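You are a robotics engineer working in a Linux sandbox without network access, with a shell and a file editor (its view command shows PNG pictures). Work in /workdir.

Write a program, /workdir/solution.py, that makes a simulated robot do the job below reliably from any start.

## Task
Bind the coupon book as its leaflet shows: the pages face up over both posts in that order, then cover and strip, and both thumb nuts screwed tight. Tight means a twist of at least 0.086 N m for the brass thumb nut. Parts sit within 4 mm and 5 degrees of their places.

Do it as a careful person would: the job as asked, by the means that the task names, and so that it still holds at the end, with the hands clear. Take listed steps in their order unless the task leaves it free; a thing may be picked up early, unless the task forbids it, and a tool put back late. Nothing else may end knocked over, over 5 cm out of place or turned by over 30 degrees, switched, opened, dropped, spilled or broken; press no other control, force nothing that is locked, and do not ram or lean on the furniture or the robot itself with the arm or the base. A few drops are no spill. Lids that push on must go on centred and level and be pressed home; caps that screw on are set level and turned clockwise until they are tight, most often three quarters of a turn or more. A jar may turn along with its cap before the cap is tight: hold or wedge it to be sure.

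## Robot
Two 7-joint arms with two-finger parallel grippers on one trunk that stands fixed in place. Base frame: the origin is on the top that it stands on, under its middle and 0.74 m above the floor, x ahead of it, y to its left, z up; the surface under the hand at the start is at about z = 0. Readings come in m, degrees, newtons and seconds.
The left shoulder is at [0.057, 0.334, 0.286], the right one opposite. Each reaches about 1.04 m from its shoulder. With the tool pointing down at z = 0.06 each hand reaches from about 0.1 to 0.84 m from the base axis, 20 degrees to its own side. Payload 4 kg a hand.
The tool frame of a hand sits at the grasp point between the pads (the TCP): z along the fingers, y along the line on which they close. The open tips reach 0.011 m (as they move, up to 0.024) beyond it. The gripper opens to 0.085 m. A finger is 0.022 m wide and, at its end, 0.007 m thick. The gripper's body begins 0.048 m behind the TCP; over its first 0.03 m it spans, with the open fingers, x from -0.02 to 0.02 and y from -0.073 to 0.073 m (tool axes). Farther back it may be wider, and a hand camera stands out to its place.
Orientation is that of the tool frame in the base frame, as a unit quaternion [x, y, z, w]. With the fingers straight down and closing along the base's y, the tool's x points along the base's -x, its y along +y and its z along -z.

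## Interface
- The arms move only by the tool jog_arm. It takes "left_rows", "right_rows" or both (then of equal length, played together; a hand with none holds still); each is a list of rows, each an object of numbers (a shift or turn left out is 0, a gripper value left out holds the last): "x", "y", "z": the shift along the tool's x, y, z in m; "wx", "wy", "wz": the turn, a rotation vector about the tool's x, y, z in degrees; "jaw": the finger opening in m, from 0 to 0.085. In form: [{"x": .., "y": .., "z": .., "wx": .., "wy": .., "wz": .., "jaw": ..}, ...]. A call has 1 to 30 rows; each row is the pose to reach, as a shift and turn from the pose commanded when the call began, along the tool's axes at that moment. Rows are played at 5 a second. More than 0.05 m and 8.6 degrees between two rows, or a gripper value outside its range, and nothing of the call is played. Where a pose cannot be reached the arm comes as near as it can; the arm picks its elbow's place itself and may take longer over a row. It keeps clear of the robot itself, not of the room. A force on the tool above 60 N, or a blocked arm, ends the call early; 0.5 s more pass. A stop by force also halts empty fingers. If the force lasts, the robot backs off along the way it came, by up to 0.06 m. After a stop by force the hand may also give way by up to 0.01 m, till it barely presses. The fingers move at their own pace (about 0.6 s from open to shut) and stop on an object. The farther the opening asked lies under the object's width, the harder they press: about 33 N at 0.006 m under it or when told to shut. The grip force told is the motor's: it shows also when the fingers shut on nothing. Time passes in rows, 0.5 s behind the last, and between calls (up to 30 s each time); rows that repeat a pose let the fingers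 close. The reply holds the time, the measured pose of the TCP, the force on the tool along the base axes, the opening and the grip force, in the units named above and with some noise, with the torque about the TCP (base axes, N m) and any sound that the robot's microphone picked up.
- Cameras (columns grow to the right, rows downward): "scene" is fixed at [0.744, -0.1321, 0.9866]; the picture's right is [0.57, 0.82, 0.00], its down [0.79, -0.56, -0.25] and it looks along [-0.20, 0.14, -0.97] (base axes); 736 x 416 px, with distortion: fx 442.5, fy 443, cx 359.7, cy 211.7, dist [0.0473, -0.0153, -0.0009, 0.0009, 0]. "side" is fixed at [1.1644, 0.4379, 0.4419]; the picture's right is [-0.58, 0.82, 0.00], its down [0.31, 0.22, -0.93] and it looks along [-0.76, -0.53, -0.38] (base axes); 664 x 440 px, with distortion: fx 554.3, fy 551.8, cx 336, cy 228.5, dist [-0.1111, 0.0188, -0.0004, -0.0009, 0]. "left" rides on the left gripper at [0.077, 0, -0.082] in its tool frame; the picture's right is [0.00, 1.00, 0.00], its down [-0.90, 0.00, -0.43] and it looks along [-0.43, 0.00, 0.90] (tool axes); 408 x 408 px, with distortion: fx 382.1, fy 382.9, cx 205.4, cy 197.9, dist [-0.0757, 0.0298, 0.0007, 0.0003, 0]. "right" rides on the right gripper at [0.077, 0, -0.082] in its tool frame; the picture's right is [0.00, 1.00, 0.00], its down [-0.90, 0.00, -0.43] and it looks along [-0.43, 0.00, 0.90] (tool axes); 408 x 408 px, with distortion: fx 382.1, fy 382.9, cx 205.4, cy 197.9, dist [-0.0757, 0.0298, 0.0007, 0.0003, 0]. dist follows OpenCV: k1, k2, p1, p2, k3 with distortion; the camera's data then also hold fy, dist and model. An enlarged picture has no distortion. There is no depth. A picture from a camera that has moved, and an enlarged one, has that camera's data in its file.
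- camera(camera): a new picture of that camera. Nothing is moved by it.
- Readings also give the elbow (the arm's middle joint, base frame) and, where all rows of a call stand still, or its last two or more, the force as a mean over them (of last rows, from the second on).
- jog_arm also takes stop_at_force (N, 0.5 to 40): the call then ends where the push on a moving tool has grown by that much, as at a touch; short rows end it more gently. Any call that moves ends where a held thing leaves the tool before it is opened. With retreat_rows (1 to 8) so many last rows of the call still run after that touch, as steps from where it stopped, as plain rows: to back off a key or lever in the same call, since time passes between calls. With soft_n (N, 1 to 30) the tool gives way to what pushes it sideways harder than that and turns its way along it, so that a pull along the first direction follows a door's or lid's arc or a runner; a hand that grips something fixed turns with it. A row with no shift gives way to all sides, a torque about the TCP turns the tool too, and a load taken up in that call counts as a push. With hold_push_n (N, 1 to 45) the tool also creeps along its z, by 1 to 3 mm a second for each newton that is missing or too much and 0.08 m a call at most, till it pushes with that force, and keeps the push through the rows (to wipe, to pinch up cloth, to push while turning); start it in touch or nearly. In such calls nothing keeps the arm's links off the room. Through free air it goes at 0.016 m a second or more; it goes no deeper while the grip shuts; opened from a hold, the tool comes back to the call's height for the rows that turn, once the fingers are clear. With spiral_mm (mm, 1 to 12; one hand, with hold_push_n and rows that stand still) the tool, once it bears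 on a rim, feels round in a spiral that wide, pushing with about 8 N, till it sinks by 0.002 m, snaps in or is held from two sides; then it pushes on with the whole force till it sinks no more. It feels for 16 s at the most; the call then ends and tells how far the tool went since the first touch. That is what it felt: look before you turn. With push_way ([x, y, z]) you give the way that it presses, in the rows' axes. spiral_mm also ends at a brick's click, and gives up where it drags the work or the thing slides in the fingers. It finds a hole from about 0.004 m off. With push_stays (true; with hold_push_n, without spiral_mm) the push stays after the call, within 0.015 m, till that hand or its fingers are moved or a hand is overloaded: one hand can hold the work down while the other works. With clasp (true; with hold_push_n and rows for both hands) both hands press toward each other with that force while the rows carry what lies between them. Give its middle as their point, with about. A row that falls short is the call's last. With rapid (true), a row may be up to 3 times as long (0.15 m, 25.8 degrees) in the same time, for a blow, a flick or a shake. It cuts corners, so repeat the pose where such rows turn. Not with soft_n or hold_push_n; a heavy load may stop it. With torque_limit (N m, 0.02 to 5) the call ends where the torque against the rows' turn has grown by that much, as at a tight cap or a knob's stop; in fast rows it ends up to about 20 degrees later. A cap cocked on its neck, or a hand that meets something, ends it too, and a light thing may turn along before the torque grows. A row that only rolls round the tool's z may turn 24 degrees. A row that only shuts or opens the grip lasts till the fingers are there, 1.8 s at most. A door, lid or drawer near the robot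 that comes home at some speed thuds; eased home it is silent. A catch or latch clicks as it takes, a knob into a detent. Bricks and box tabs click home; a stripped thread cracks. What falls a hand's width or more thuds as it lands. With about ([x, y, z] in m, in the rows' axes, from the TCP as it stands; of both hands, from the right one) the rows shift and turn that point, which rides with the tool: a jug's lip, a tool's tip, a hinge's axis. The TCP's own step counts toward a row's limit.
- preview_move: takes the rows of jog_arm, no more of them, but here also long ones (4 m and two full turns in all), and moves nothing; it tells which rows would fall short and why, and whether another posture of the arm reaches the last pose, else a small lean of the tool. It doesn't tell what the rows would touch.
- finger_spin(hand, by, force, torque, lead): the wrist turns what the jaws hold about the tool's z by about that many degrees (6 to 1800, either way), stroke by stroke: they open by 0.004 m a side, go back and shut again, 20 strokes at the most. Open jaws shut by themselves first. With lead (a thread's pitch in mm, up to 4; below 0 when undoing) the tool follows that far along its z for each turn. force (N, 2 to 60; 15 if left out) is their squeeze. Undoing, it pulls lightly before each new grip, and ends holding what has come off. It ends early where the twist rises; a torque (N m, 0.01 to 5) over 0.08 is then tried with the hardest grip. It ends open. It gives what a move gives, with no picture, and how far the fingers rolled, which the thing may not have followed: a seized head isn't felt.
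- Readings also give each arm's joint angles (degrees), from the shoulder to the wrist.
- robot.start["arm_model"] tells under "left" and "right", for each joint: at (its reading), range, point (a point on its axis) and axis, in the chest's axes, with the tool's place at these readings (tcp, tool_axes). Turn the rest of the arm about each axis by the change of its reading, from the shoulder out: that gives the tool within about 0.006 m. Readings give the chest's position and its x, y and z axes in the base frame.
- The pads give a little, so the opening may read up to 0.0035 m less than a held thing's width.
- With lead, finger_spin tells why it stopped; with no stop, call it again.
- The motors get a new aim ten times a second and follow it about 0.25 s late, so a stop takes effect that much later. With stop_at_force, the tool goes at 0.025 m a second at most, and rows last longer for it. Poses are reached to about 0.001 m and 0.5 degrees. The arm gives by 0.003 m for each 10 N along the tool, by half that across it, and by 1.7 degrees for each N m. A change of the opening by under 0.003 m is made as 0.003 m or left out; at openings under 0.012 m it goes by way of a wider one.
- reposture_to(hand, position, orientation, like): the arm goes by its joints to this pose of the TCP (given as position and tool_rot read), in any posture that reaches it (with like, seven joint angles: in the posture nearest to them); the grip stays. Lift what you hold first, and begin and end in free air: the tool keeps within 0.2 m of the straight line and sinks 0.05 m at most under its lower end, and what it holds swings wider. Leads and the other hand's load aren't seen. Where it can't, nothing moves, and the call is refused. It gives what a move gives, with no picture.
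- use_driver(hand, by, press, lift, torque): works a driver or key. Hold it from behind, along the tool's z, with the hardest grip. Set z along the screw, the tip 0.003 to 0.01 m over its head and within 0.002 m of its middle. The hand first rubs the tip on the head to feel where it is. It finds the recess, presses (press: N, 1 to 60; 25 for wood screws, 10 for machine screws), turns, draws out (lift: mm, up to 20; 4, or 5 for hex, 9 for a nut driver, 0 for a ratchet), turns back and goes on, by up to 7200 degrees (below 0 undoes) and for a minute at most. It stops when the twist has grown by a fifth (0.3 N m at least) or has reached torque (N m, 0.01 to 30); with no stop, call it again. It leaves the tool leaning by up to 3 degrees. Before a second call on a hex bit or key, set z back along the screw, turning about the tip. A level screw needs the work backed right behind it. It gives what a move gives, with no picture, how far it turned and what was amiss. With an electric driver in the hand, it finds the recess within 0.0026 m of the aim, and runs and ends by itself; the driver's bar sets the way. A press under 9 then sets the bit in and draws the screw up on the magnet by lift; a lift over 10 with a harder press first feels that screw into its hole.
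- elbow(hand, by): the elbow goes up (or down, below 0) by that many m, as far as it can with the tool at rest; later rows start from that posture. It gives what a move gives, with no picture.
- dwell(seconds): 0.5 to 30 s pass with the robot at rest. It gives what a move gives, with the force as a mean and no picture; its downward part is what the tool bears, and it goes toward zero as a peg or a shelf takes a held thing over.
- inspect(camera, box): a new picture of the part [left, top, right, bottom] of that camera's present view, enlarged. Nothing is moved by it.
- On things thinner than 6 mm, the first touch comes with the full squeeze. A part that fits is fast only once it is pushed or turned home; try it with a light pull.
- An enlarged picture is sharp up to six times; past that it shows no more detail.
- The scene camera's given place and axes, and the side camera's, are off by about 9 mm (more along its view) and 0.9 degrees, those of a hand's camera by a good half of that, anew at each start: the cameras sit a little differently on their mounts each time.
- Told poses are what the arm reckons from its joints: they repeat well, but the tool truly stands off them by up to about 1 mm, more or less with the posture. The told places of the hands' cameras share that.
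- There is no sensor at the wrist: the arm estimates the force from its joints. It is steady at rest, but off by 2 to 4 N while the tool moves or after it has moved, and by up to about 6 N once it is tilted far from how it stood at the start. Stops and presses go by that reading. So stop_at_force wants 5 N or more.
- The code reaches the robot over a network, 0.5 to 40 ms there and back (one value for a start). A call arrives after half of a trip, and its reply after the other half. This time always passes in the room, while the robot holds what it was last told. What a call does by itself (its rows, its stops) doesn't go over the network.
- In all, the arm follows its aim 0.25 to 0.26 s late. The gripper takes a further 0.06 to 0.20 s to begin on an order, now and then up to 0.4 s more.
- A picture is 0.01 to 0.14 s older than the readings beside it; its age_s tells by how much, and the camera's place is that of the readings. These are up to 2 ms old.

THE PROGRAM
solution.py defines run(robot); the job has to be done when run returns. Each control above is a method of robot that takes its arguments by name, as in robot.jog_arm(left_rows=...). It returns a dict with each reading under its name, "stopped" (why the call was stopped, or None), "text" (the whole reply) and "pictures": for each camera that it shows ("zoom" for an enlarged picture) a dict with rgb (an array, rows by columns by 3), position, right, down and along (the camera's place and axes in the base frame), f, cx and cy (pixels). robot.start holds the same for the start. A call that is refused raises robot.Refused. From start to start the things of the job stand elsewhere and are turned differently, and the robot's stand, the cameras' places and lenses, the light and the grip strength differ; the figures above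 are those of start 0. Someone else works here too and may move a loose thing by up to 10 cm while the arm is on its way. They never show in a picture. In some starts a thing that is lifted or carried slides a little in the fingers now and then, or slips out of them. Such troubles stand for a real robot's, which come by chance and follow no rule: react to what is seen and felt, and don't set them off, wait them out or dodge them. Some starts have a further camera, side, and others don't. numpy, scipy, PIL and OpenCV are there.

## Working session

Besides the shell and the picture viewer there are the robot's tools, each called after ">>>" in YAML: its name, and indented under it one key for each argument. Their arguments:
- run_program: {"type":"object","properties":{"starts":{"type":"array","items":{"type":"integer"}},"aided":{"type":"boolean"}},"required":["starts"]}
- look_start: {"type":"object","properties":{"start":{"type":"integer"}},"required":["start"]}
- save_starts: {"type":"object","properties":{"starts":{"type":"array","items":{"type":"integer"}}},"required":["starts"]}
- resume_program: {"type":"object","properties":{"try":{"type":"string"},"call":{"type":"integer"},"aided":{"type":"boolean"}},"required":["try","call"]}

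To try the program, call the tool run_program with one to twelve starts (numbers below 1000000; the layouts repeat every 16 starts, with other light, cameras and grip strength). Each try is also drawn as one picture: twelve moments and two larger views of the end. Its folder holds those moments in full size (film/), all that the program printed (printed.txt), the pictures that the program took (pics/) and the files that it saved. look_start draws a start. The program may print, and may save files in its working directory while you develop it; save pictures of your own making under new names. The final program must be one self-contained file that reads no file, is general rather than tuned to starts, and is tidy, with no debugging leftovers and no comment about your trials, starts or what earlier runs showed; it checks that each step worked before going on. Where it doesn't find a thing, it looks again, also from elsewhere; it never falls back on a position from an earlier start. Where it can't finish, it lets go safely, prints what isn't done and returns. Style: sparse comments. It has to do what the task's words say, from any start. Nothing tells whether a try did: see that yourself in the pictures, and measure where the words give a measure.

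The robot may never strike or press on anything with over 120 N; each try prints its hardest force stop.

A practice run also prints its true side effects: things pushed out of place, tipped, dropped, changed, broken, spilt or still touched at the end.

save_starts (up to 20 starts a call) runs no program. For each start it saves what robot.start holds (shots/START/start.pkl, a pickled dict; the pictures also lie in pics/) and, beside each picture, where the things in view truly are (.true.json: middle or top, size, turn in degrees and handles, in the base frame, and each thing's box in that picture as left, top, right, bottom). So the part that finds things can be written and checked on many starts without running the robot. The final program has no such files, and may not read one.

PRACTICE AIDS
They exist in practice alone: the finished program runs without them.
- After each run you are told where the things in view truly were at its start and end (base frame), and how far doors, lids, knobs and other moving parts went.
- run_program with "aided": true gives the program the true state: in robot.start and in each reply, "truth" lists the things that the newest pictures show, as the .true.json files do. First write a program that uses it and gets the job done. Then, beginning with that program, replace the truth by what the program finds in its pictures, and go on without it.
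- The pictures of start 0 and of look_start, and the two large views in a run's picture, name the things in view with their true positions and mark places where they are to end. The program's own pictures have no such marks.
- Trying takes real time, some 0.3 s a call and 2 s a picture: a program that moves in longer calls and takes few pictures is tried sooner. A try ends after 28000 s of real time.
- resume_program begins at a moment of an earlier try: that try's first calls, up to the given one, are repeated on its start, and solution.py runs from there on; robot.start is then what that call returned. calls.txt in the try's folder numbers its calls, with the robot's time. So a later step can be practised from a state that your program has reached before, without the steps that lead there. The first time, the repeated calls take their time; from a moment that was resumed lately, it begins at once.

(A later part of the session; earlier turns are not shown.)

View /workdir/t.png

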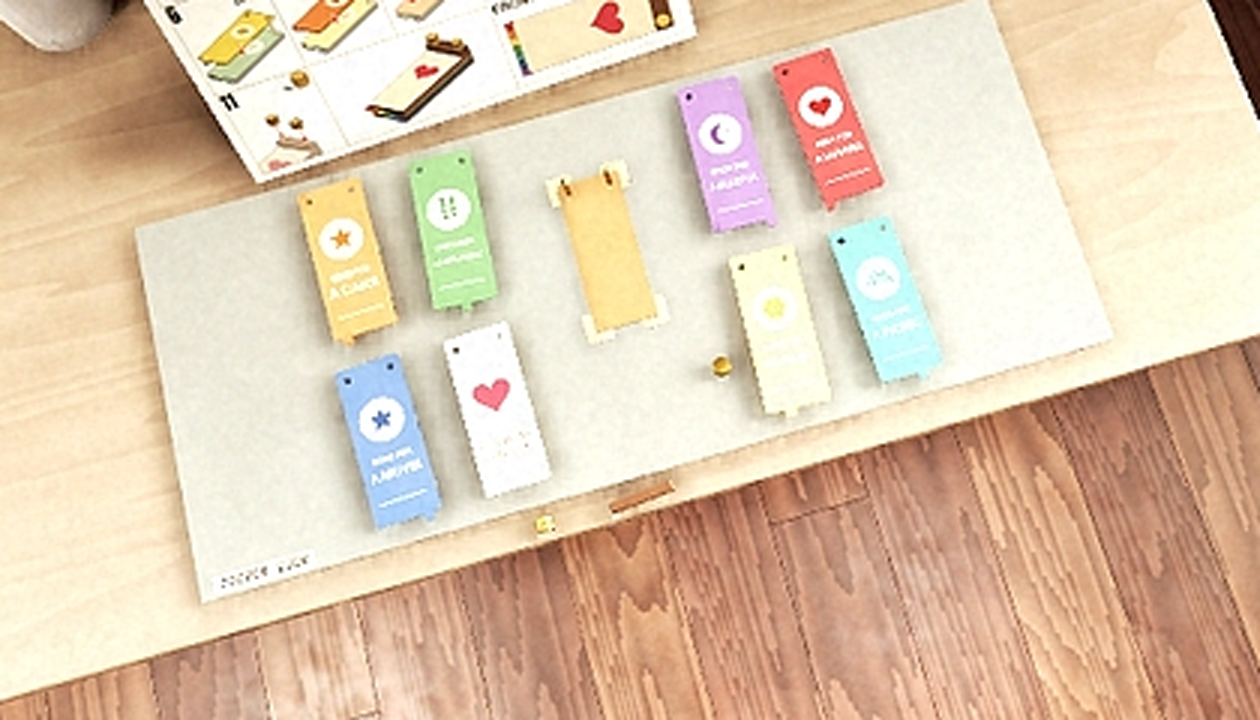

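```bash
cd /workdir && ls dev && wc -l dev/p*.py solution.py && cat dev/p1_vision.py
```

```text
base0.py
build.sh
load.py
mounts.pkl
p1_vision.py
p2_hand.py
p3_task.py
p9_dev.py
stats.py
sum.sh
t_arm.py
t_cal.py
t_guard.py
t_hand.py
t_lay.py
t_null.py
t_pairs.py
t_rank.py
t_scene.py
t_seated.py
t_small_scene.py
tile.py
x1.py
x2.py
x3.py
x4.py
x5.py
x_resume.py
   447 dev/p1_vision.py
   214 dev/p2_hand.py
   859 dev/p3_task.py
    18 dev/p9_dev.py
  1492 solution.py
  3030 total
"""Bind the coupon book: pages, cover and strip over the two posts, then both thumb nuts."""
import itertools
from collections import namedtuple

import cv2
import numpy as np
from scipy.optimize import least_squares
from scipy.spatial.transform import Rotation

MM = 0.001
BOARD_TOP, JIG_TOP, BATTEN_TOP = 9 * MM, 13 * MM, 18 * MM
WIDTH, HOLE_Y, HOLE_X = 56 * MM, 19 * MM, 60 * MM
POST_HEIGHT, POST_RADIUS, POST_THREAD, POST_TAPER, POST_FLAT = 36 * MM, 2.5 * MM, 7.5 * MM, 1.2 * MM, 1.5 * MM
NUT_RADIUS, NUT_HEIGHT, NUT_BODY = 7.5 * MM, 12 * MM, 11.4 * MM


# ---------------------------------------------------------------- poses

def shift(x=0.0, y=0.0, z=0.0):
    T = np.eye(4)
    T[:3, 3] = x, y, z
    return T


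def turn(axis, degrees):
    T = np.eye(4)
    T[:3, :3] = Rotation.from_euler(axis, degrees, degrees=True).as_matrix()
    return T


def twist(v):
    T = shift(*v[:3])
    T[:3, :3] = cv2.Rodrigues(np.asarray(v[3:], float))[0]
    return T


def untwist(T):
    return np.r_[T[:3, 3], Rotation.from_matrix(T[:3, :3]).as_rotvec()]


def inverse(T):
    return np.linalg.inv(T)


def apply(T, points):
    return np.asarray(points, float) @ T[:3, :3].T + T[:3, 3]


def level(xy, z, yaw):
    return shift(xy[0], xy[1], z) @ turn('z', yaw)


def heading(T, axis=0):
    return np.degrees(np.arctan2(T[1, axis], T[0, axis]))


def lean(T):
    return np.degrees(np.arccos(np.clip(T[2, 2], -1, 1)))


def wrap(degrees):
    return (degrees + 180) % 360 - 180


def apart(a, b):
    return float(np.hypot(a[0] - b[0], a[1] - b[1]))


def ramp(x, low, high):
    return np.clip((x - low) / (high - low), 0, 1)


# ---------------------------------------------------------------- parts

def circle(x, y, radius, count):
    t = np.arange(count) * 2 * np.pi / count
    return np.c_[x + radius * np.cos(t), y + radius * np.sin(t)]


def rectangle(length, width, spacing, corner=3.5 * MM):
    """Points along the straight sides, with their outward normals."""
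    points, normals = [], []
    for normal, half, side in (((1, 0), length, width), ((0, 1), width, length)):
        along = np.linspace(corner - side / 2, side / 2 - corner, int(side / spacing))
        for n in np.array(normal) * [[1], [-1]]:
            points.append(n * half / 2 + along[:, None] * n[::-1])
            normals.append(np.tile(n, (len(along), 1)))
    return np.vstack(points), np.vstack(normals).astype(float)


def at_height(points, z):
    return np.c_[points, np.full(len(points), z)]


def heart(count=40):
    t = (np.arange(count) + 0.5) * 2 * np.pi / count
    up = 13 * np.cos(t) - 5 * np.cos(2 * t) - 2 * np.cos(3 * t) - np.cos(4 * t)
    return np.c_[11.6 + 1.05 * up, 16.8 * np.sin(t) ** 3] * MM


def outline(hull, eye, count):
    """Points and tangents of a convex body's outline, running the same way round from any side."""
    sight = eye - hull.mean(0)
    across = np.linalg.svd(sight[None])[2][1:]
    across[1] = np.cross(across[0], sight) / np.linalg.norm(sight)
    rays = hull - eye
    flat = rays @ across.T / -(rays @ sight)[:, None]
    loop = hull[cv2.convexHull(flat.astype(np.float32), returnPoints=False)[:, 0]]
    loop = np.vstack([loop, loop[:1]])
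    run = np.r_[0, np.cumsum(np.linalg.norm(np.diff(loop, axis=0) @ across.T, axis=1))]
    at = np.linspace(0, run[-1], count, endpoint=False)
    points = np.column_stack([np.interp(at, run, loop[:, k]) for k in range(3)])
    return points, np.roll(points, -1, 0) - np.roll(points, 1, 0)


def tone(hsv, hue, spread, saturation):
    near = np.exp(-(wrap(hsv[..., 0] - hue) / spread) ** 4)
    return near * ramp(hsv[..., 1], 0.55 * saturation, saturation) * ramp(hsv[..., 2], 0.03, 0.1)


class Plate:
    """A flat part with two holes. Its frame: x toward the holes' end, z out of its face."""
    signed, width = False, WIDTH

    def __init__(self, name, colour, length=140 * MM, thick=2 * MM, hole_x=HOLE_X, hole=2.9 * MM, mark=None):
        self.name, self.colour, self.mark = name, colour, mark
        self.length, self.thick = length, thick
        self.holes = np.array([[hole_x, -HOLE_Y, 0], [hole_x, HOLE_Y, 0]])
        self.hull = np.array(list(itertools.product((-0.5, 0.5), repeat=3))) * [length, WIDTH, thick]
        self.rim, self.normal = rectangle(length, WIDTH, 2 * MM if length < WIDTH else 4 * MM)
        for centre in self.holes if hole else ():
            self.rim = np.vstack([self.rim, circle(*centre[:2], hole, 12)])
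            self.normal = np.vstack([self.normal, -circle(0, 0, 1, 12)])
        self.outer = np.arange(len(self.rim)) < len(self.rim) - (24 if hole else 0)

    def channels(self, view):
        return view.rgb

    def edges(self, eye, pixel):
        """Points and tangents of the edges that show cleanly from the eye."""
        face = np.sign(eye[2]) * self.thick / 2
        facing = ((eye[:2] - self.rim) * self.normal).sum(1)
        wall = self.thick * facing / np.linalg.norm(eye) / pixel
        near, far = (wall < 0.5) | (wall > 3.5), (wall > 3.5) & self.outer
        if abs(eye[2]) < 0.15 * np.linalg.norm(eye):
            near = far
        tangent = self.normal[:, ::-1] * [-1, 1]
        points = [at_height(self.rim[near], face), at_height(self.rim[far], -face)]
        tangents = [tangent[near], tangent[far]]
        if self.mark is not None:
            points.append(at_height(self.mark, face))
            tangents.append(np.roll(self.mark, -1, 0) - np.roll(self.mark, 1, 0))
        return np.vstack(points), at_height(np.vstack(tangents), 0)

    def box(self, x, y, grow=0.0):
        return (abs(x) < self.length / 2 + grow) & (abs(y) < WIDTH / 2 + grow)

    def margin(self, x, y):
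        return self.box(x, y, 9 * MM) & ~self.box(x, y)


class Page(Plate):
    reach, cell, yaws, enough = 85 * MM, 2.5 * MM, range(0, 360, 6), 0.5

    def __init__(self, name, *colour):
        super().__init__(name, colour, mark=circle(17.7 * MM, 0, 18.7 * MM, 30))

    def tests(self, x, y):
        r = np.hypot(x - 17.7 * MM, y)
        body, disc = self.box(x, y) & (r > 20 * MM), (r > 12 * MM) & (r < 17.5 * MM)
        yield (0, body, 0.75), (0, disc, -0.3), (1, disc, 0.25), (0, self.margin(x, y), -0.7)

    def layers(self, hsv):
        own = tone(hsv, *self.colour)
        return [own, 1 - ramp(hsv[..., 1], 0.15, 0.35)]


class Cover(Plate):
    reach, cell, yaws, enough = 85 * MM, 2.5 * MM, range(0, 360, 6), 0.5

    def __init__(self):
        super().__init__('cover', None, thick=3 * MM, mark=heart())

    def tests(self, x, y):
        r = np.hypot(x - 11.5 * MM, y)
        body = self.box(x, y) & (r > 20 * MM)
        yield (0, r < 11 * MM, 0.5), (0, body, -1.0), (1, body, 0.25), (2, body, 1.2), (2, self.margin(x, y), -1.2)

    def layers(self, hsv):
        pale = 1 - ramp(hsv[..., 1], 0.2, 0.4)
        return [tone(hsv, 355, 22, 0.45), pale, np.log(hsv[..., 2] * (1 - hsv[..., 1]) + 0.02).clip(-1.0, 0) * 0.6]


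class Back(Plate):
    reach, cell, yaws, enough = 85 * MM, 2.5 * MM, range(0, 180, 6), 0.5

    def __init__(self):
        super().__init__('back', (36, 12, 0.45), thick=3 * MM, hole=0)
        # The corners lie in the jig's blocks.
        free = (abs(self.rim[:, 0]) < 50 * MM) | (abs(self.rim[:, 1]) < 12 * MM)
        self.rim, self.normal = self.rim[free], self.normal[free]

    def edges(self, eye, pixel):
        return at_height(self.rim, self.thick / 2), at_height(self.normal[:, ::-1] * [-1, 1], 0)

    def tests(self, x, y):
        yield (0, self.box(x, y), 0.6), (0, (abs(x) < 36 * MM) & (abs(y) < 18 * MM), 0.4), (0, self.margin(x, y), -0.8)

    def layers(self, hsv):
        return [tone(hsv, *self.colour)]


class Posts(Back):
    """The bare back with its posts, or the threaded ends of some posts alone."""

    def __init__(self, ends=None):
        super().__init__()
        self.bare, top = ends is None, POST_HEIGHT - self.thick / 2
        self.tips = self.holes[[0, 1] if self.bare else ends] + [0, 0, top]
        self.foot = self.thick / 2 if self.bare else top - POST_THREAD
        profile = ((POST_RADIUS, self.foot), (POST_RADIUS, top - POST_TAPER), (POST_FLAT, top))
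        self.hulls = [np.vstack([at_height(circle(x, y, r, 24), z) for r, z in profile]) for x, y, _ in self.tips]

    def edges(self, eye, pixel):
        pairs = [outline(hull, eye, 40) for hull in self.hulls]
        pairs += [(hull[-24::2], np.roll(hull[-24::2], -1, 0) - np.roll(hull[-24::2], 1, 0)) for hull in self.hulls]
        pairs += [super().edges(eye, pixel)] * self.bare
        points, tangents = (np.vstack(half) for half in zip(*pairs))
        real = self.bare | (points[:, 2] > self.foot + 0.1 * MM)
        return points[real], tangents[real]


class Strip(Plate):
    reach, cell, yaws, enough = 38 * MM, 1.25 * MM, range(0, 180, 10), 0.3

    def __init__(self):
        super().__init__('strip', None, length=16 * MM, thick=8 * MM, hole_x=0.0)

    def channels(self, view):
        return 18 * np.sqrt(view.rgb + 4)

    def tests(self, x, y):
        body = (abs(x) < 4 * MM) & (abs(y) < 25 * MM)
        yield (0, body, 1.0), (0, (abs(x) > 10 * MM) & (abs(x) < 16 * MM) & (abs(y) < 25 * MM), -1.0)
        for end in (-y, y):
            yield (0, body, 0.5), (0, body & (end > 15 * MM), 0.5), (0, (abs(x) < 4 * MM) & (end > 32 * MM), -1.0)

    def layers(self, hsv):
        red, green, _ = np.moveaxis(cv2.cvtColor(hsv, cv2.COLOR_HSV2RGB) + 0.03, -1, 0)
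        brown = np.clip(2.5 * np.log(red / green), 0, 1.3) * ramp(wrap(hsv[..., 0]), -3, 7)
        return [brown * (1 - 0.3 * np.log(2 * green)).clip(0.9, 1.7)]


class Nut:
    """A knurled cap nut. Its frame: z toward the closed end."""
    name, signed, thick, width = 'nut', True, NUT_HEIGHT, 2 * NUT_RADIUS
    reach, cell, yaws, enough = 17 * MM, 1.25 * MM, [0], 0.15
    holes = np.zeros((1, 3))

    def __init__(self):
        profile = ((6.45 * MM, NUT_BODY / 2), (7.4 * MM, NUT_BODY / 2 - MM))
        self.hull = np.vstack([at_height(circle(0, 0, r, 48), end * z) for r, z in profile for end in (-1, 1)])

    def channels(self, view):
        green, blue = view.rgb[..., 1], view.rgb[..., 2]
        return (200 * (green - blue) / (green + blue + 12))[..., None]

    def edges(self, eye, pixel):
        return outline(self.hull, eye, 48)

    def tests(self, x, y):
        r = np.hypot(x, y)
        yield (0, r < 8 * MM, 1.0), (0, (r > 11 * MM) & (r < 16 * MM), -1.0)

    def layers(self, hsv):
        yellow = hsv[..., 1] * np.exp(-(wrap(hsv[..., 0] - 45) / 26) ** 4)
        return [ramp(yellow, 0.15, 0.8) * ramp(hsv[..., 2], 0.03, 0.12)]


# Bottom to top, as the leaflet has them: name, hue, its spread, least saturation.
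PAGES = [Page('purple page', 287, 42, 0.25), Page('blue page', 216, 22, 0.28), Page('teal page', 172, 24, 0.25),
         Page('green page', 108, 34, 0.27), Page('yellow page', 56, 14, 0.3), Page('orange page', 29, 13, 0.5),
         Page('red page', 359, 14, 0.5)]
COVER, BACK, STRIP, NUT = Cover(), Back(), Strip(), Nut()
SMALL = (STRIP, NUT)


# ---------------------------------------------------------------- seeing

def tip_reach(jaw):
    """How far the fingertips stand beyond the TCP at this opening."""
    return np.sqrt(0.0568 ** 2 - (jaw / 2 - 0.0053) ** 2) - 0.0319


def balanced(rgb):
    """Take out the colour cast, going by the grey things in the picture."""
    pixels = rgb[::4, ::4].reshape(-1, 3)
    top = pixels.max(1)
    grey = pixels[(top > 70) & (top < 245) & (pixels.min(1) > 0.74 * top)]
    if len(grey) < 0.03 * len(pixels):
        return rgb
    cast = np.median(grey / grey.mean(1, keepdims=True), axis=0)
    blown = ramp(rgb.max(2, keepdims=True), 225, 252)
    return (rgb * (blown + (1 - blown) * cast.min() / cast)).astype(np.float32)


class View:
    """An undistorted picture. mount is the hand camera's correction, shared by all its views."""

    def __init__(self, picture, mount=None, tool=None, jaw=None):
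        self.rgb = balanced(cv2.GaussianBlur(picture['rgb'].astype(np.float32), (0, 0), 0.7))
        self.f, self.centre = picture['f'], np.array([picture['cx'], picture['cy']])
        self.told = shift(*picture['position'])
        self.told[:3, :3] = np.column_stack([picture[k] for k in ('right', 'down', 'along')])
        self.mount = np.zeros(6) if mount is None else mount
        self.tool, self.jaw, self.cache = tool, jaw, {}

    @property
    def pose(self):
        return self.told @ twist(self.mount)

    def project(self, points):
        q = apply(inverse(self.pose), points)
        return self.centre + self.f * q[..., :2] / np.maximum(q[..., 2:], 1e-3)

    def slide(self, T, z):
        """The pose moved along the camera's ray to the height z."""
        ray = T[:3, 3] - self.pose[:3, 3]
        return shift(*(ray * (z - T[2, 3]) / ray[2])) @ T

    def sample(self, image, pixels):
        pixels = pixels.astype(np.float32)
        values = cv2.remap(image, pixels[..., 0], pixels[..., 1], cv2.INTER_LINEAR, borderMode=cv2.BORDER_REPLICATE)
        return values.reshape(*pixels.shape[:2], -1)

    def framed(self, pixels, margin=0.0):
        return ((pixels >= margin) & (pixels <= np.array(self.rgb.shape[1::-1]) - 1 - margin)).all(-1)

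    def behind_fingers(self, points):
        if self.tool is None:
            return np.zeros(len(points), bool)
        to_tool = inverse(self.tool)
        eye = apply(to_tool, self.pose[:3, 3])
        x, y, z = (eye + np.linspace(0.3, 1, 30)[:, None, None] * (apply(to_tool, points) - eye)).T
        return ((abs(x) < 13 * MM) & (abs(y) > self.jaw / 2 - 1.5 * MM) & (z < tip_reach(self.jaw) + 2 * MM)).any(1)

    def match(self, part, T, reach):
        """Pair the part's edge points with the strongest picture edge across each, within reach."""
        eye = apply(inverse(T), self.pose[:3, 3])
        pixel = np.linalg.norm(eye) / self.f
        points, tangents = part.edges(eye, pixel)
        world = apply(T, points)
        uv = self.project(world)
        along = self.project(apply(T, points + 0.001 * tangents)) - uv
        normal = along[:, ::-1] * [1, -1] / (np.linalg.norm(along, axis=1, keepdims=True) + 1e-12)
        keep = self.framed(uv, 4) & ~self.behind_fingers(world)
        if keep.sum() < 8:
            return None
        points, uv, normal = points[keep], uv[keep], normal[keep]
        if part.name not in self.cache:
            self.cache[part.name] = np.ascontiguousarray(part.channels(self))
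        span = max(2, round(reach / pixel))
        steps = np.arange(-span - 2, span + 2.1, 0.5)
        line = uv[:, None] + steps[:, None] * normal[:, None]
        side = normal[:, None, ::-1] * [1, -1]
        profile = sum(self.sample(self.cache[part.name], line + k * side) for k in (-1.5, 0, 1.5)) / 3
        change = profile[:, 4:] - profile[:, :-4]
        slope = -change[..., 0] if part.signed else np.linalg.norm(change, axis=2)
        steps, mid = steps[3:-3], slope[:, 1:-1]
        peak = (mid >= slope[:, :-2]) & (mid > slope[:, 2:]) & (mid > 0)
        worth = np.where(peak, np.sqrt(abs(mid)) * np.exp(-0.5 * (steps / span) ** 2), 0)
        rows, best = np.arange(len(uv)), worth.argmax(1)
        a, b, c = (slope[rows, best + k] for k in range(3))
        offset = steps[best] + 0.25 * np.clip((a - c) / np.minimum(a - 2 * b + c, -1e-6), -1, 1)
        weight = np.where(peak[rows, best], ramp(b, 5, 22), 0)
        return points, uv + offset[:, None] * normal, normal * pixel, weight

    def spot(self, part, centre, span, z, allowed=None, count=1, cell=None):
        """Best colour matches of the part, lying level at height z: a list of (score, pose).

        The score is that of the part's weakest test; a test weighs the means of (layer, region, weight).
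        """
        cell = cell or part.cell
        half = int((span + part.reach) / cell)
        x, y = np.meshgrid(*[np.arange(-half, half + 1) * cell] * 2)
        ground = np.stack([x + centre[0], y + centre[1], np.full_like(x, z)], -1)
        pixels = self.project(ground)
        hsv = cv2.cvtColor(self.sample(self.rgb, pixels) / 255, cv2.COLOR_RGB2HSV)
        layers = [layer.astype(np.float32) for layer in part.layers(hsv)]
        size = int(part.reach / cell)
        kx, ky = np.meshgrid(*[np.arange(-size, size + 1) * cell] * 2)
        score, yaws = np.full(x.shape, -9.0), np.zeros(x.shape)
        for yaw in part.yaws:
            c, s = np.cos(np.radians(yaw)), np.sin(np.radians(yaw))
            total = np.inf
            for test in part.tests(c * kx + s * ky, c * ky - s * kx):
                kernels = {}
                for layer, region, weight in test:
                    kernels[layer] = kernels.get(layer, 0) + weight * region / region.sum()
                total = np.minimum(total, sum(cv2.filter2D(layers[k], -1, kernels[k]) for k in kernels))
            yaws[total > score] = yaw
            score = np.maximum(score, total)
        score[(np.maximum(abs(x), abs(y)) > span) | ~self.framed(pixels)] = -9
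        if allowed is not None:
            score[~allowed(ground)] = -9
        found = []
        for _ in range(count):
            at = np.unravel_index(score.argmax(), score.shape)
            if score[at] > part.enough:
                found.append((score[at], level(ground[at], z, yaws[at])))
            score[np.hypot(x - x[at], y - y[at]) < 0.8 * part.reach] = -9
        return found


def fit(part, T, views, reaches=(4, 3, 2, 1, 0.7), slack=(10, 10, 10, 6, 6, 15), calibrate=False):
    """Lay the part's edges on the pictures. Gives its pose and the share of the edges that were met.

    reaches are in mm; slack is the pose's doubt along and about the part's axes (mm, degrees).
    With calibrate, the views' common camera mount is fitted as well.
    """
    doubt = np.array(slack) * np.repeat([MM, np.pi / 180], 3)
    x, mount = np.zeros(6), views[0].mount
    if calibrate:
        x, doubt = np.r_[x, mount], np.r_[doubt, [6 * MM] * 3, [0.012] * 3]

    def misfit(x, matches):
        if calibrate:
            mount[:] = x[6:]
        P = T @ twist(x[:6])
        return np.concatenate([((view.project(apply(P, m[0])) - m[1]) * m[2]).sum(1) for view, m in matches])

    for reach in np.array(reaches) * MM:
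        matches = [(view, view.match(part, T @ twist(x[:6]), reach)) for view in views]
        matches = [pair for pair in matches if pair[1] is not None]
        if not matches:
            return T, 0.0
        weight = np.concatenate([m[3] for _, m in matches])
        error = misfit(x, matches)
        jacobian = np.column_stack([(misfit(x + step, matches) - error) / 1e-5 for step in np.eye(len(x)) * 1e-5])
        step = np.zeros(len(x))
        for scale in (0.6 * reach, 0.4 * reach, 0.25 * reach, 0.25 * reach):
            w = weight / (1 + ((error + jacobian @ step) / scale) ** 2) ** 2 / (2 * scale) ** 2
            step = -np.linalg.solve(jacobian.T @ (w[:, None] * jacobian) + np.diag(doubt ** -2.0),
                                    jacobian.T @ (w * error) + x / doubt ** 2)
        x = x + step
        error = misfit(x, matches)
    return T @ twist(x[:6]), float(np.mean(weight * np.exp(-(error / (0.4 * MM)) ** 2)))
```

```bash
cd /workdir && cat dev/p2_hand.py
```

```text
# ---------------------------------------------------------------- moving

FLIP = turn('x', 180)
HIGH, EASY_REACH = 0.36, 0.64
SHOULDER_HEIGHT, UPPER_ARM, FOREARM, WRIST = 0.286, 0.421, 0.314, 0.31


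def upright(xy, z, yaw):
    """The tool pointing down, its camera standing out toward yaw."""
    return level(xy, z, yaw) @ FLIP


def raised(T, dz):
    return shift(z=dz) @ T


def swing(T):
    """The tool's lean, as a level rotation vector in the base frame, and its yaw without that lean."""
    vector = np.cross(T[:3, 2], [0, 0, 1]) / np.sinc(lean(T @ FLIP) / 180)
    return vector, heading(twist(np.r_[0, 0, 0, -vector]) @ T)


def fingertips(T, jaw):
    """The corners of both fingertips."""
    return apply(T, [[x, side * (jaw / 2 + y), tip_reach(jaw)] for x in (-11 * MM, 0, 11 * MM)
                     for y in (0, 7 * MM) for side in (-1, 1)])


class Hand:
    def __init__(self, robot, name):
        self.robot, self.name, self.side = robot, name, 1 if name == 'left' else -1
        self.shoulder = np.array([0.057, 0.334 * self.side])
        self.rest = upright((0.36, 0.47 * self.side), HIGH + 0.02, 180 + 20 * self.side)
        self.lens = robot.start['pictures'][name]
        self.mount, self.book, self.parked, self.misses, self.width = np.zeros(6), None, False, 0, WIDTH
        self.read(robot.start)
        self.aim = self.pose

    def read(self, reply):
        self.reply = reply
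        watch(reply)  # dev
        self.pose = shift(*reply[self.name + '_position'])
        self.pose[:3, :3] = Rotation.from_quat(reply[self.name + '_tool_rot']).as_matrix()
        self.jaw, self.squeeze = reply[self.name + '_grip_width'], reply[self.name + '_gripper_force']
        return reply

    def call(self, control, **arguments):
        """A control that leaves the tool where it pleases."""
        reply = self.read(getattr(self.robot, control)(hand=self.name, **arguments))
        self.aim = self.pose
        return reply

    def bearing(self, T):
        return np.degrees(np.arctan2(*(T[:2, 3] - self.shoulder)[::-1]))

    def roll(self, T):
        """The wrist's roll at this pose, counted so that it never passes the joint's end."""
        return (self.side * (self.bearing(T) + 90 - heading(T, 1)) + 150) % 360 - 150

    def strain(self, T):
        """How awkward the pose is: below 1 is easy. A stretched arm would come down on the leaflet."""
        stretch = apart(apply(T, [0, 0, -WRIST]), self.shoulder) - EASY_REACH
        return abs(self.roll(T) - 15) / 170 + 3 * ramp(abs(self.roll(T) - 30), 150, 180) + max(0, 150 * (stretch - 0.015))

    def links(self, T, elbow=None):
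        """Points along the arm with the tool at T. If the elbow is not given, it is taken to stand high."""
        root, wrist = np.r_[self.shoulder, SHOULDER_HEIGHT], apply(T, [0, 0, -WRIST])
        if elbow is None:
            out, length = wrist - root, np.linalg.norm(wrist - root)
            bend = np.arccos(np.clip((UPPER_ARM ** 2 + length ** 2 - FOREARM ** 2) / (2 * UPPER_ARM * length), -1, 1))
            axis = np.cross(out, [0, 0, 1]) / np.linalg.norm(out[:2])
            elbow = root + apply(twist(np.r_[0, 0, 0, 0.85 * bend * axis]), out * UPPER_ARM / length)
        return np.vstack([np.linspace(root, elbow, 11)[4:], np.linspace(elbow, wrist, 10)])

    def hover(self, xy, z, yaw):
        """A pose that looks down on xy. Far out it leans, so that the elbow stays bent."""
        out = np.r_[xy[:2] - self.shoulder, 0]
        reach = np.linalg.norm(out)
        tilt = np.arcsin(np.clip((reach - EASY_REACH) / (z + WRIST), 0, 0.4))
        ground = shift(*self.shoulder) @ shift(*out * min(1, (EASY_REACH + 0.16) / reach))
        return ground @ twist(np.r_[0, 0, 0, np.cross(out, [0, 0, 1]) * tilt / reach]) @ upright((0, 0), z, yaw)

    def way(self, start, goal, step):
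        """Poses from start to goal, easing in and out."""
        (tilt, yaw), (last_tilt, last_yaw) = swing(start), swing(goal)
        spin = self.bearing(goal) - self.bearing(start) - self.side * (self.roll(goal) - self.roll(start))
        spin += wrap(last_yaw - yaw - spin)
        if abs(wrap(spin)) < 3:
            spin = wrap(spin)
        first = np.r_[start[:3, 3], tilt]
        change = np.r_[goal[:3, 3], last_tilt] - first
        rows = max(np.linalg.norm(change[:3]) / step, (abs(spin) + np.degrees(np.linalg.norm(change[3:]))) / 8)
        sizes = np.r_[0.3, 0.7, np.ones(int(np.ceil(rows)) - 1), 0.6, 0.25] if rows > 1 else np.ones(1)
        return [twist(first + share * change) @ upright((0, 0), 0, yaw + share * spin)
                for share in np.cumsum(sizes) / sizes.sum()]

    def path(self, goals, step):
        poses = [self.aim]
        for goal in goals:
            poses += self.way(poses[-1], goal, step)
        return poses[1:]

    def rows(self, poses, jaw=None):
        rows = []
        for T in poses:
            v = untwist(inverse(self.aim) @ T)
            rows.append(dict(zip(('x', 'y', 'z', 'wx', 'wy', 'wz'), map(float, np.r_[v[:3], np.degrees(v[3:])]))))
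            if jaw is not None:
                rows[-1]['jaw'] = float(jaw)
        return rows

    def move(self, *goals, jaw=None, step=40 * MM, **options):
        """Go through the goals. False if the arm was stopped or fell short."""
        poses = self.path(goals, step)
        while poses:
            count = 1
            while count < min(30, len(poses)) and np.linalg.norm(untwist(inverse(self.aim) @ poses[count])[3:]) < 2.9:
                count += 1
            batch, poses = poses[:count], poses[count:]
            reply = self.read(self.robot.jog_arm(**{self.name + '_rows': self.rows(batch, jaw)}, **options))
            miss = untwist(inverse(self.pose) @ batch[-1])
            note('  move', self.name, batch[-1][:3, 3] * 1000, 'miss', miss[:3] * 1000, np.degrees(miss[3:]), 'F', reply[self.name + '_force'], 'jaw', self.jaw, self.squeeze, 'q', np.round(reply[self.name + '_joint angles']), reply['time_s'], reply['stopped'] or '')  # dev
            if reply['stopped'] or np.linalg.norm(miss[:3]) > 8 * MM or np.linalg.norm(miss[3:]) > 0.05:
                self.aim = self.pose
                return False
            self.aim = batch[-1]
        return True

    def folded(self):
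        """Whether the wrist is bent the way that leaves it little roll."""
        return self.reply[self.name + '_joint angles'][5] > 0

    def wound(self):
        """The wrist's roll now, with the full turns that the last joint tells of."""
        roll = self.roll(self.pose)
        return roll + 360 * round((self.reply[self.name + '_joint angles'][6] + 58 - roll) / 360)

    def unwind(self, roll):
        left = self.side * (roll - self.wound())
        while abs(left) > 5:
            part = float(np.clip(left, -140, 140))
            rows = [{'wz': float(angle)} for angle in np.linspace(0, part, int(abs(part) / 20) + 2)[1:]]
            self.read(self.robot.jog_arm(**{self.name + '_rows': rows}))
            self.aim, left = self.aim @ turn('z', part), left - part

    def reaches(self, *goals):
        poses = self.path(goals, 80 * MM)
        reply = self.robot.preview_move(**{self.name + '_rows': self.rows(poses[::-int(np.ceil(len(poses) / 30))][::-1])})
        note('  preview', reply['text'])  # dev
        return 'fall short' not in reply['text']

    def feel(self, *goals, force=6, step=3 * MM):
        """A slow move that ends at a touch. True if nothing was in the way."""
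        return self.move(*goals, step=step, stop_at_force=force)

    def search(self, width):
        """Feel for a hole in a spiral so many mm wide, and press in."""
        self.read(self.robot.jog_arm(**{self.name + '_rows': [{'z': 0.0}] * 3}, hold_push_n=8, spiral_mm=width))
        note('search', (self.pose - self.aim)[:3, 3] * 1000, self.reply['time_s'], self.reply['stopped'])  # dev
        self.aim = self.pose

    def wait(self, seconds=0.5):
        self.read(self.robot.dwell(seconds=seconds))

    def anchor(self):
        """Count the next move from where the tool truly is, which takes out what it fell short by."""
        self.aim = shift(*(self.pose[:3, 3] - self.aim[:3, 3])) @ self.aim

    def grip(self, jaw):
        self.read(self.robot.jog_arm(**{self.name + '_rows': [{'jaw': float(jaw)}]}))
        note('  grip', jaw, '->', self.jaw, self.squeeze, self.reply[self.name + '_force'], self.reply['stopped'] or '')  # dev

    def clasp(self, width):
        self.width = width
        self.grip(width - 6 * MM)
        return self.holds()

    def holds(self):
        return self.squeeze > 3 and -3.5 * MM < self.jaw - self.width < 3 * MM

    def let_go(self):
        self.grip(self.width + 10 * MM)
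        self.move(self.aim @ shift(z=-25 * MM), step=12 * MM)

    def lift(self, z):
        if self.aim[2, 3] < z:
            self.move(raised(self.aim, z - self.aim[2, 3]), step=25 * MM)

    def look(self, point=None, size=None, settled=False):
        """A picture from the hand, enlarged to about size around point if that is given."""
        if not settled:
            self.wait()
        height, width = self.lens['rgb'].shape[:2]
        box = [0, 0, width, height]
        if point is not None:
            camera = self.pose @ shift(0.077, 0, -0.082) @ turn('y', -25.5) @ turn('z', 90) @ twist(self.mount)
            box = zoom_box(self.lens, apply(inverse(camera), point), size)
        picture = self.robot.inspect(camera=self.name, box=box)['pictures']['zoom']
        keep_picture(self, picture)  # dev
        return View(picture, self.mount, self.pose, self.jaw)

    def look_at(self, part, T, size=None):
        return self.look(T[:3, 3], size or part.width + 0.035) if part in SMALL else self.look()


def zoom_box(lens, point, size):
    """The picture's part that shows size around a point, which is given in the camera's frame."""
    height, width = lens['rgb'].shape[:2]
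    half = min(max(lens['f'] * size / 2 / point[2], 36), height / 2)
    u = np.clip(lens['cx'] + lens['f'] * point[0] / point[2], half, width - half)
    v = np.clip(lens['cy'] + lens['f'] * point[1] / point[2], half, height - half)
    return [int(u - half), int(v - half), int(u + half), int(v + half)]
```

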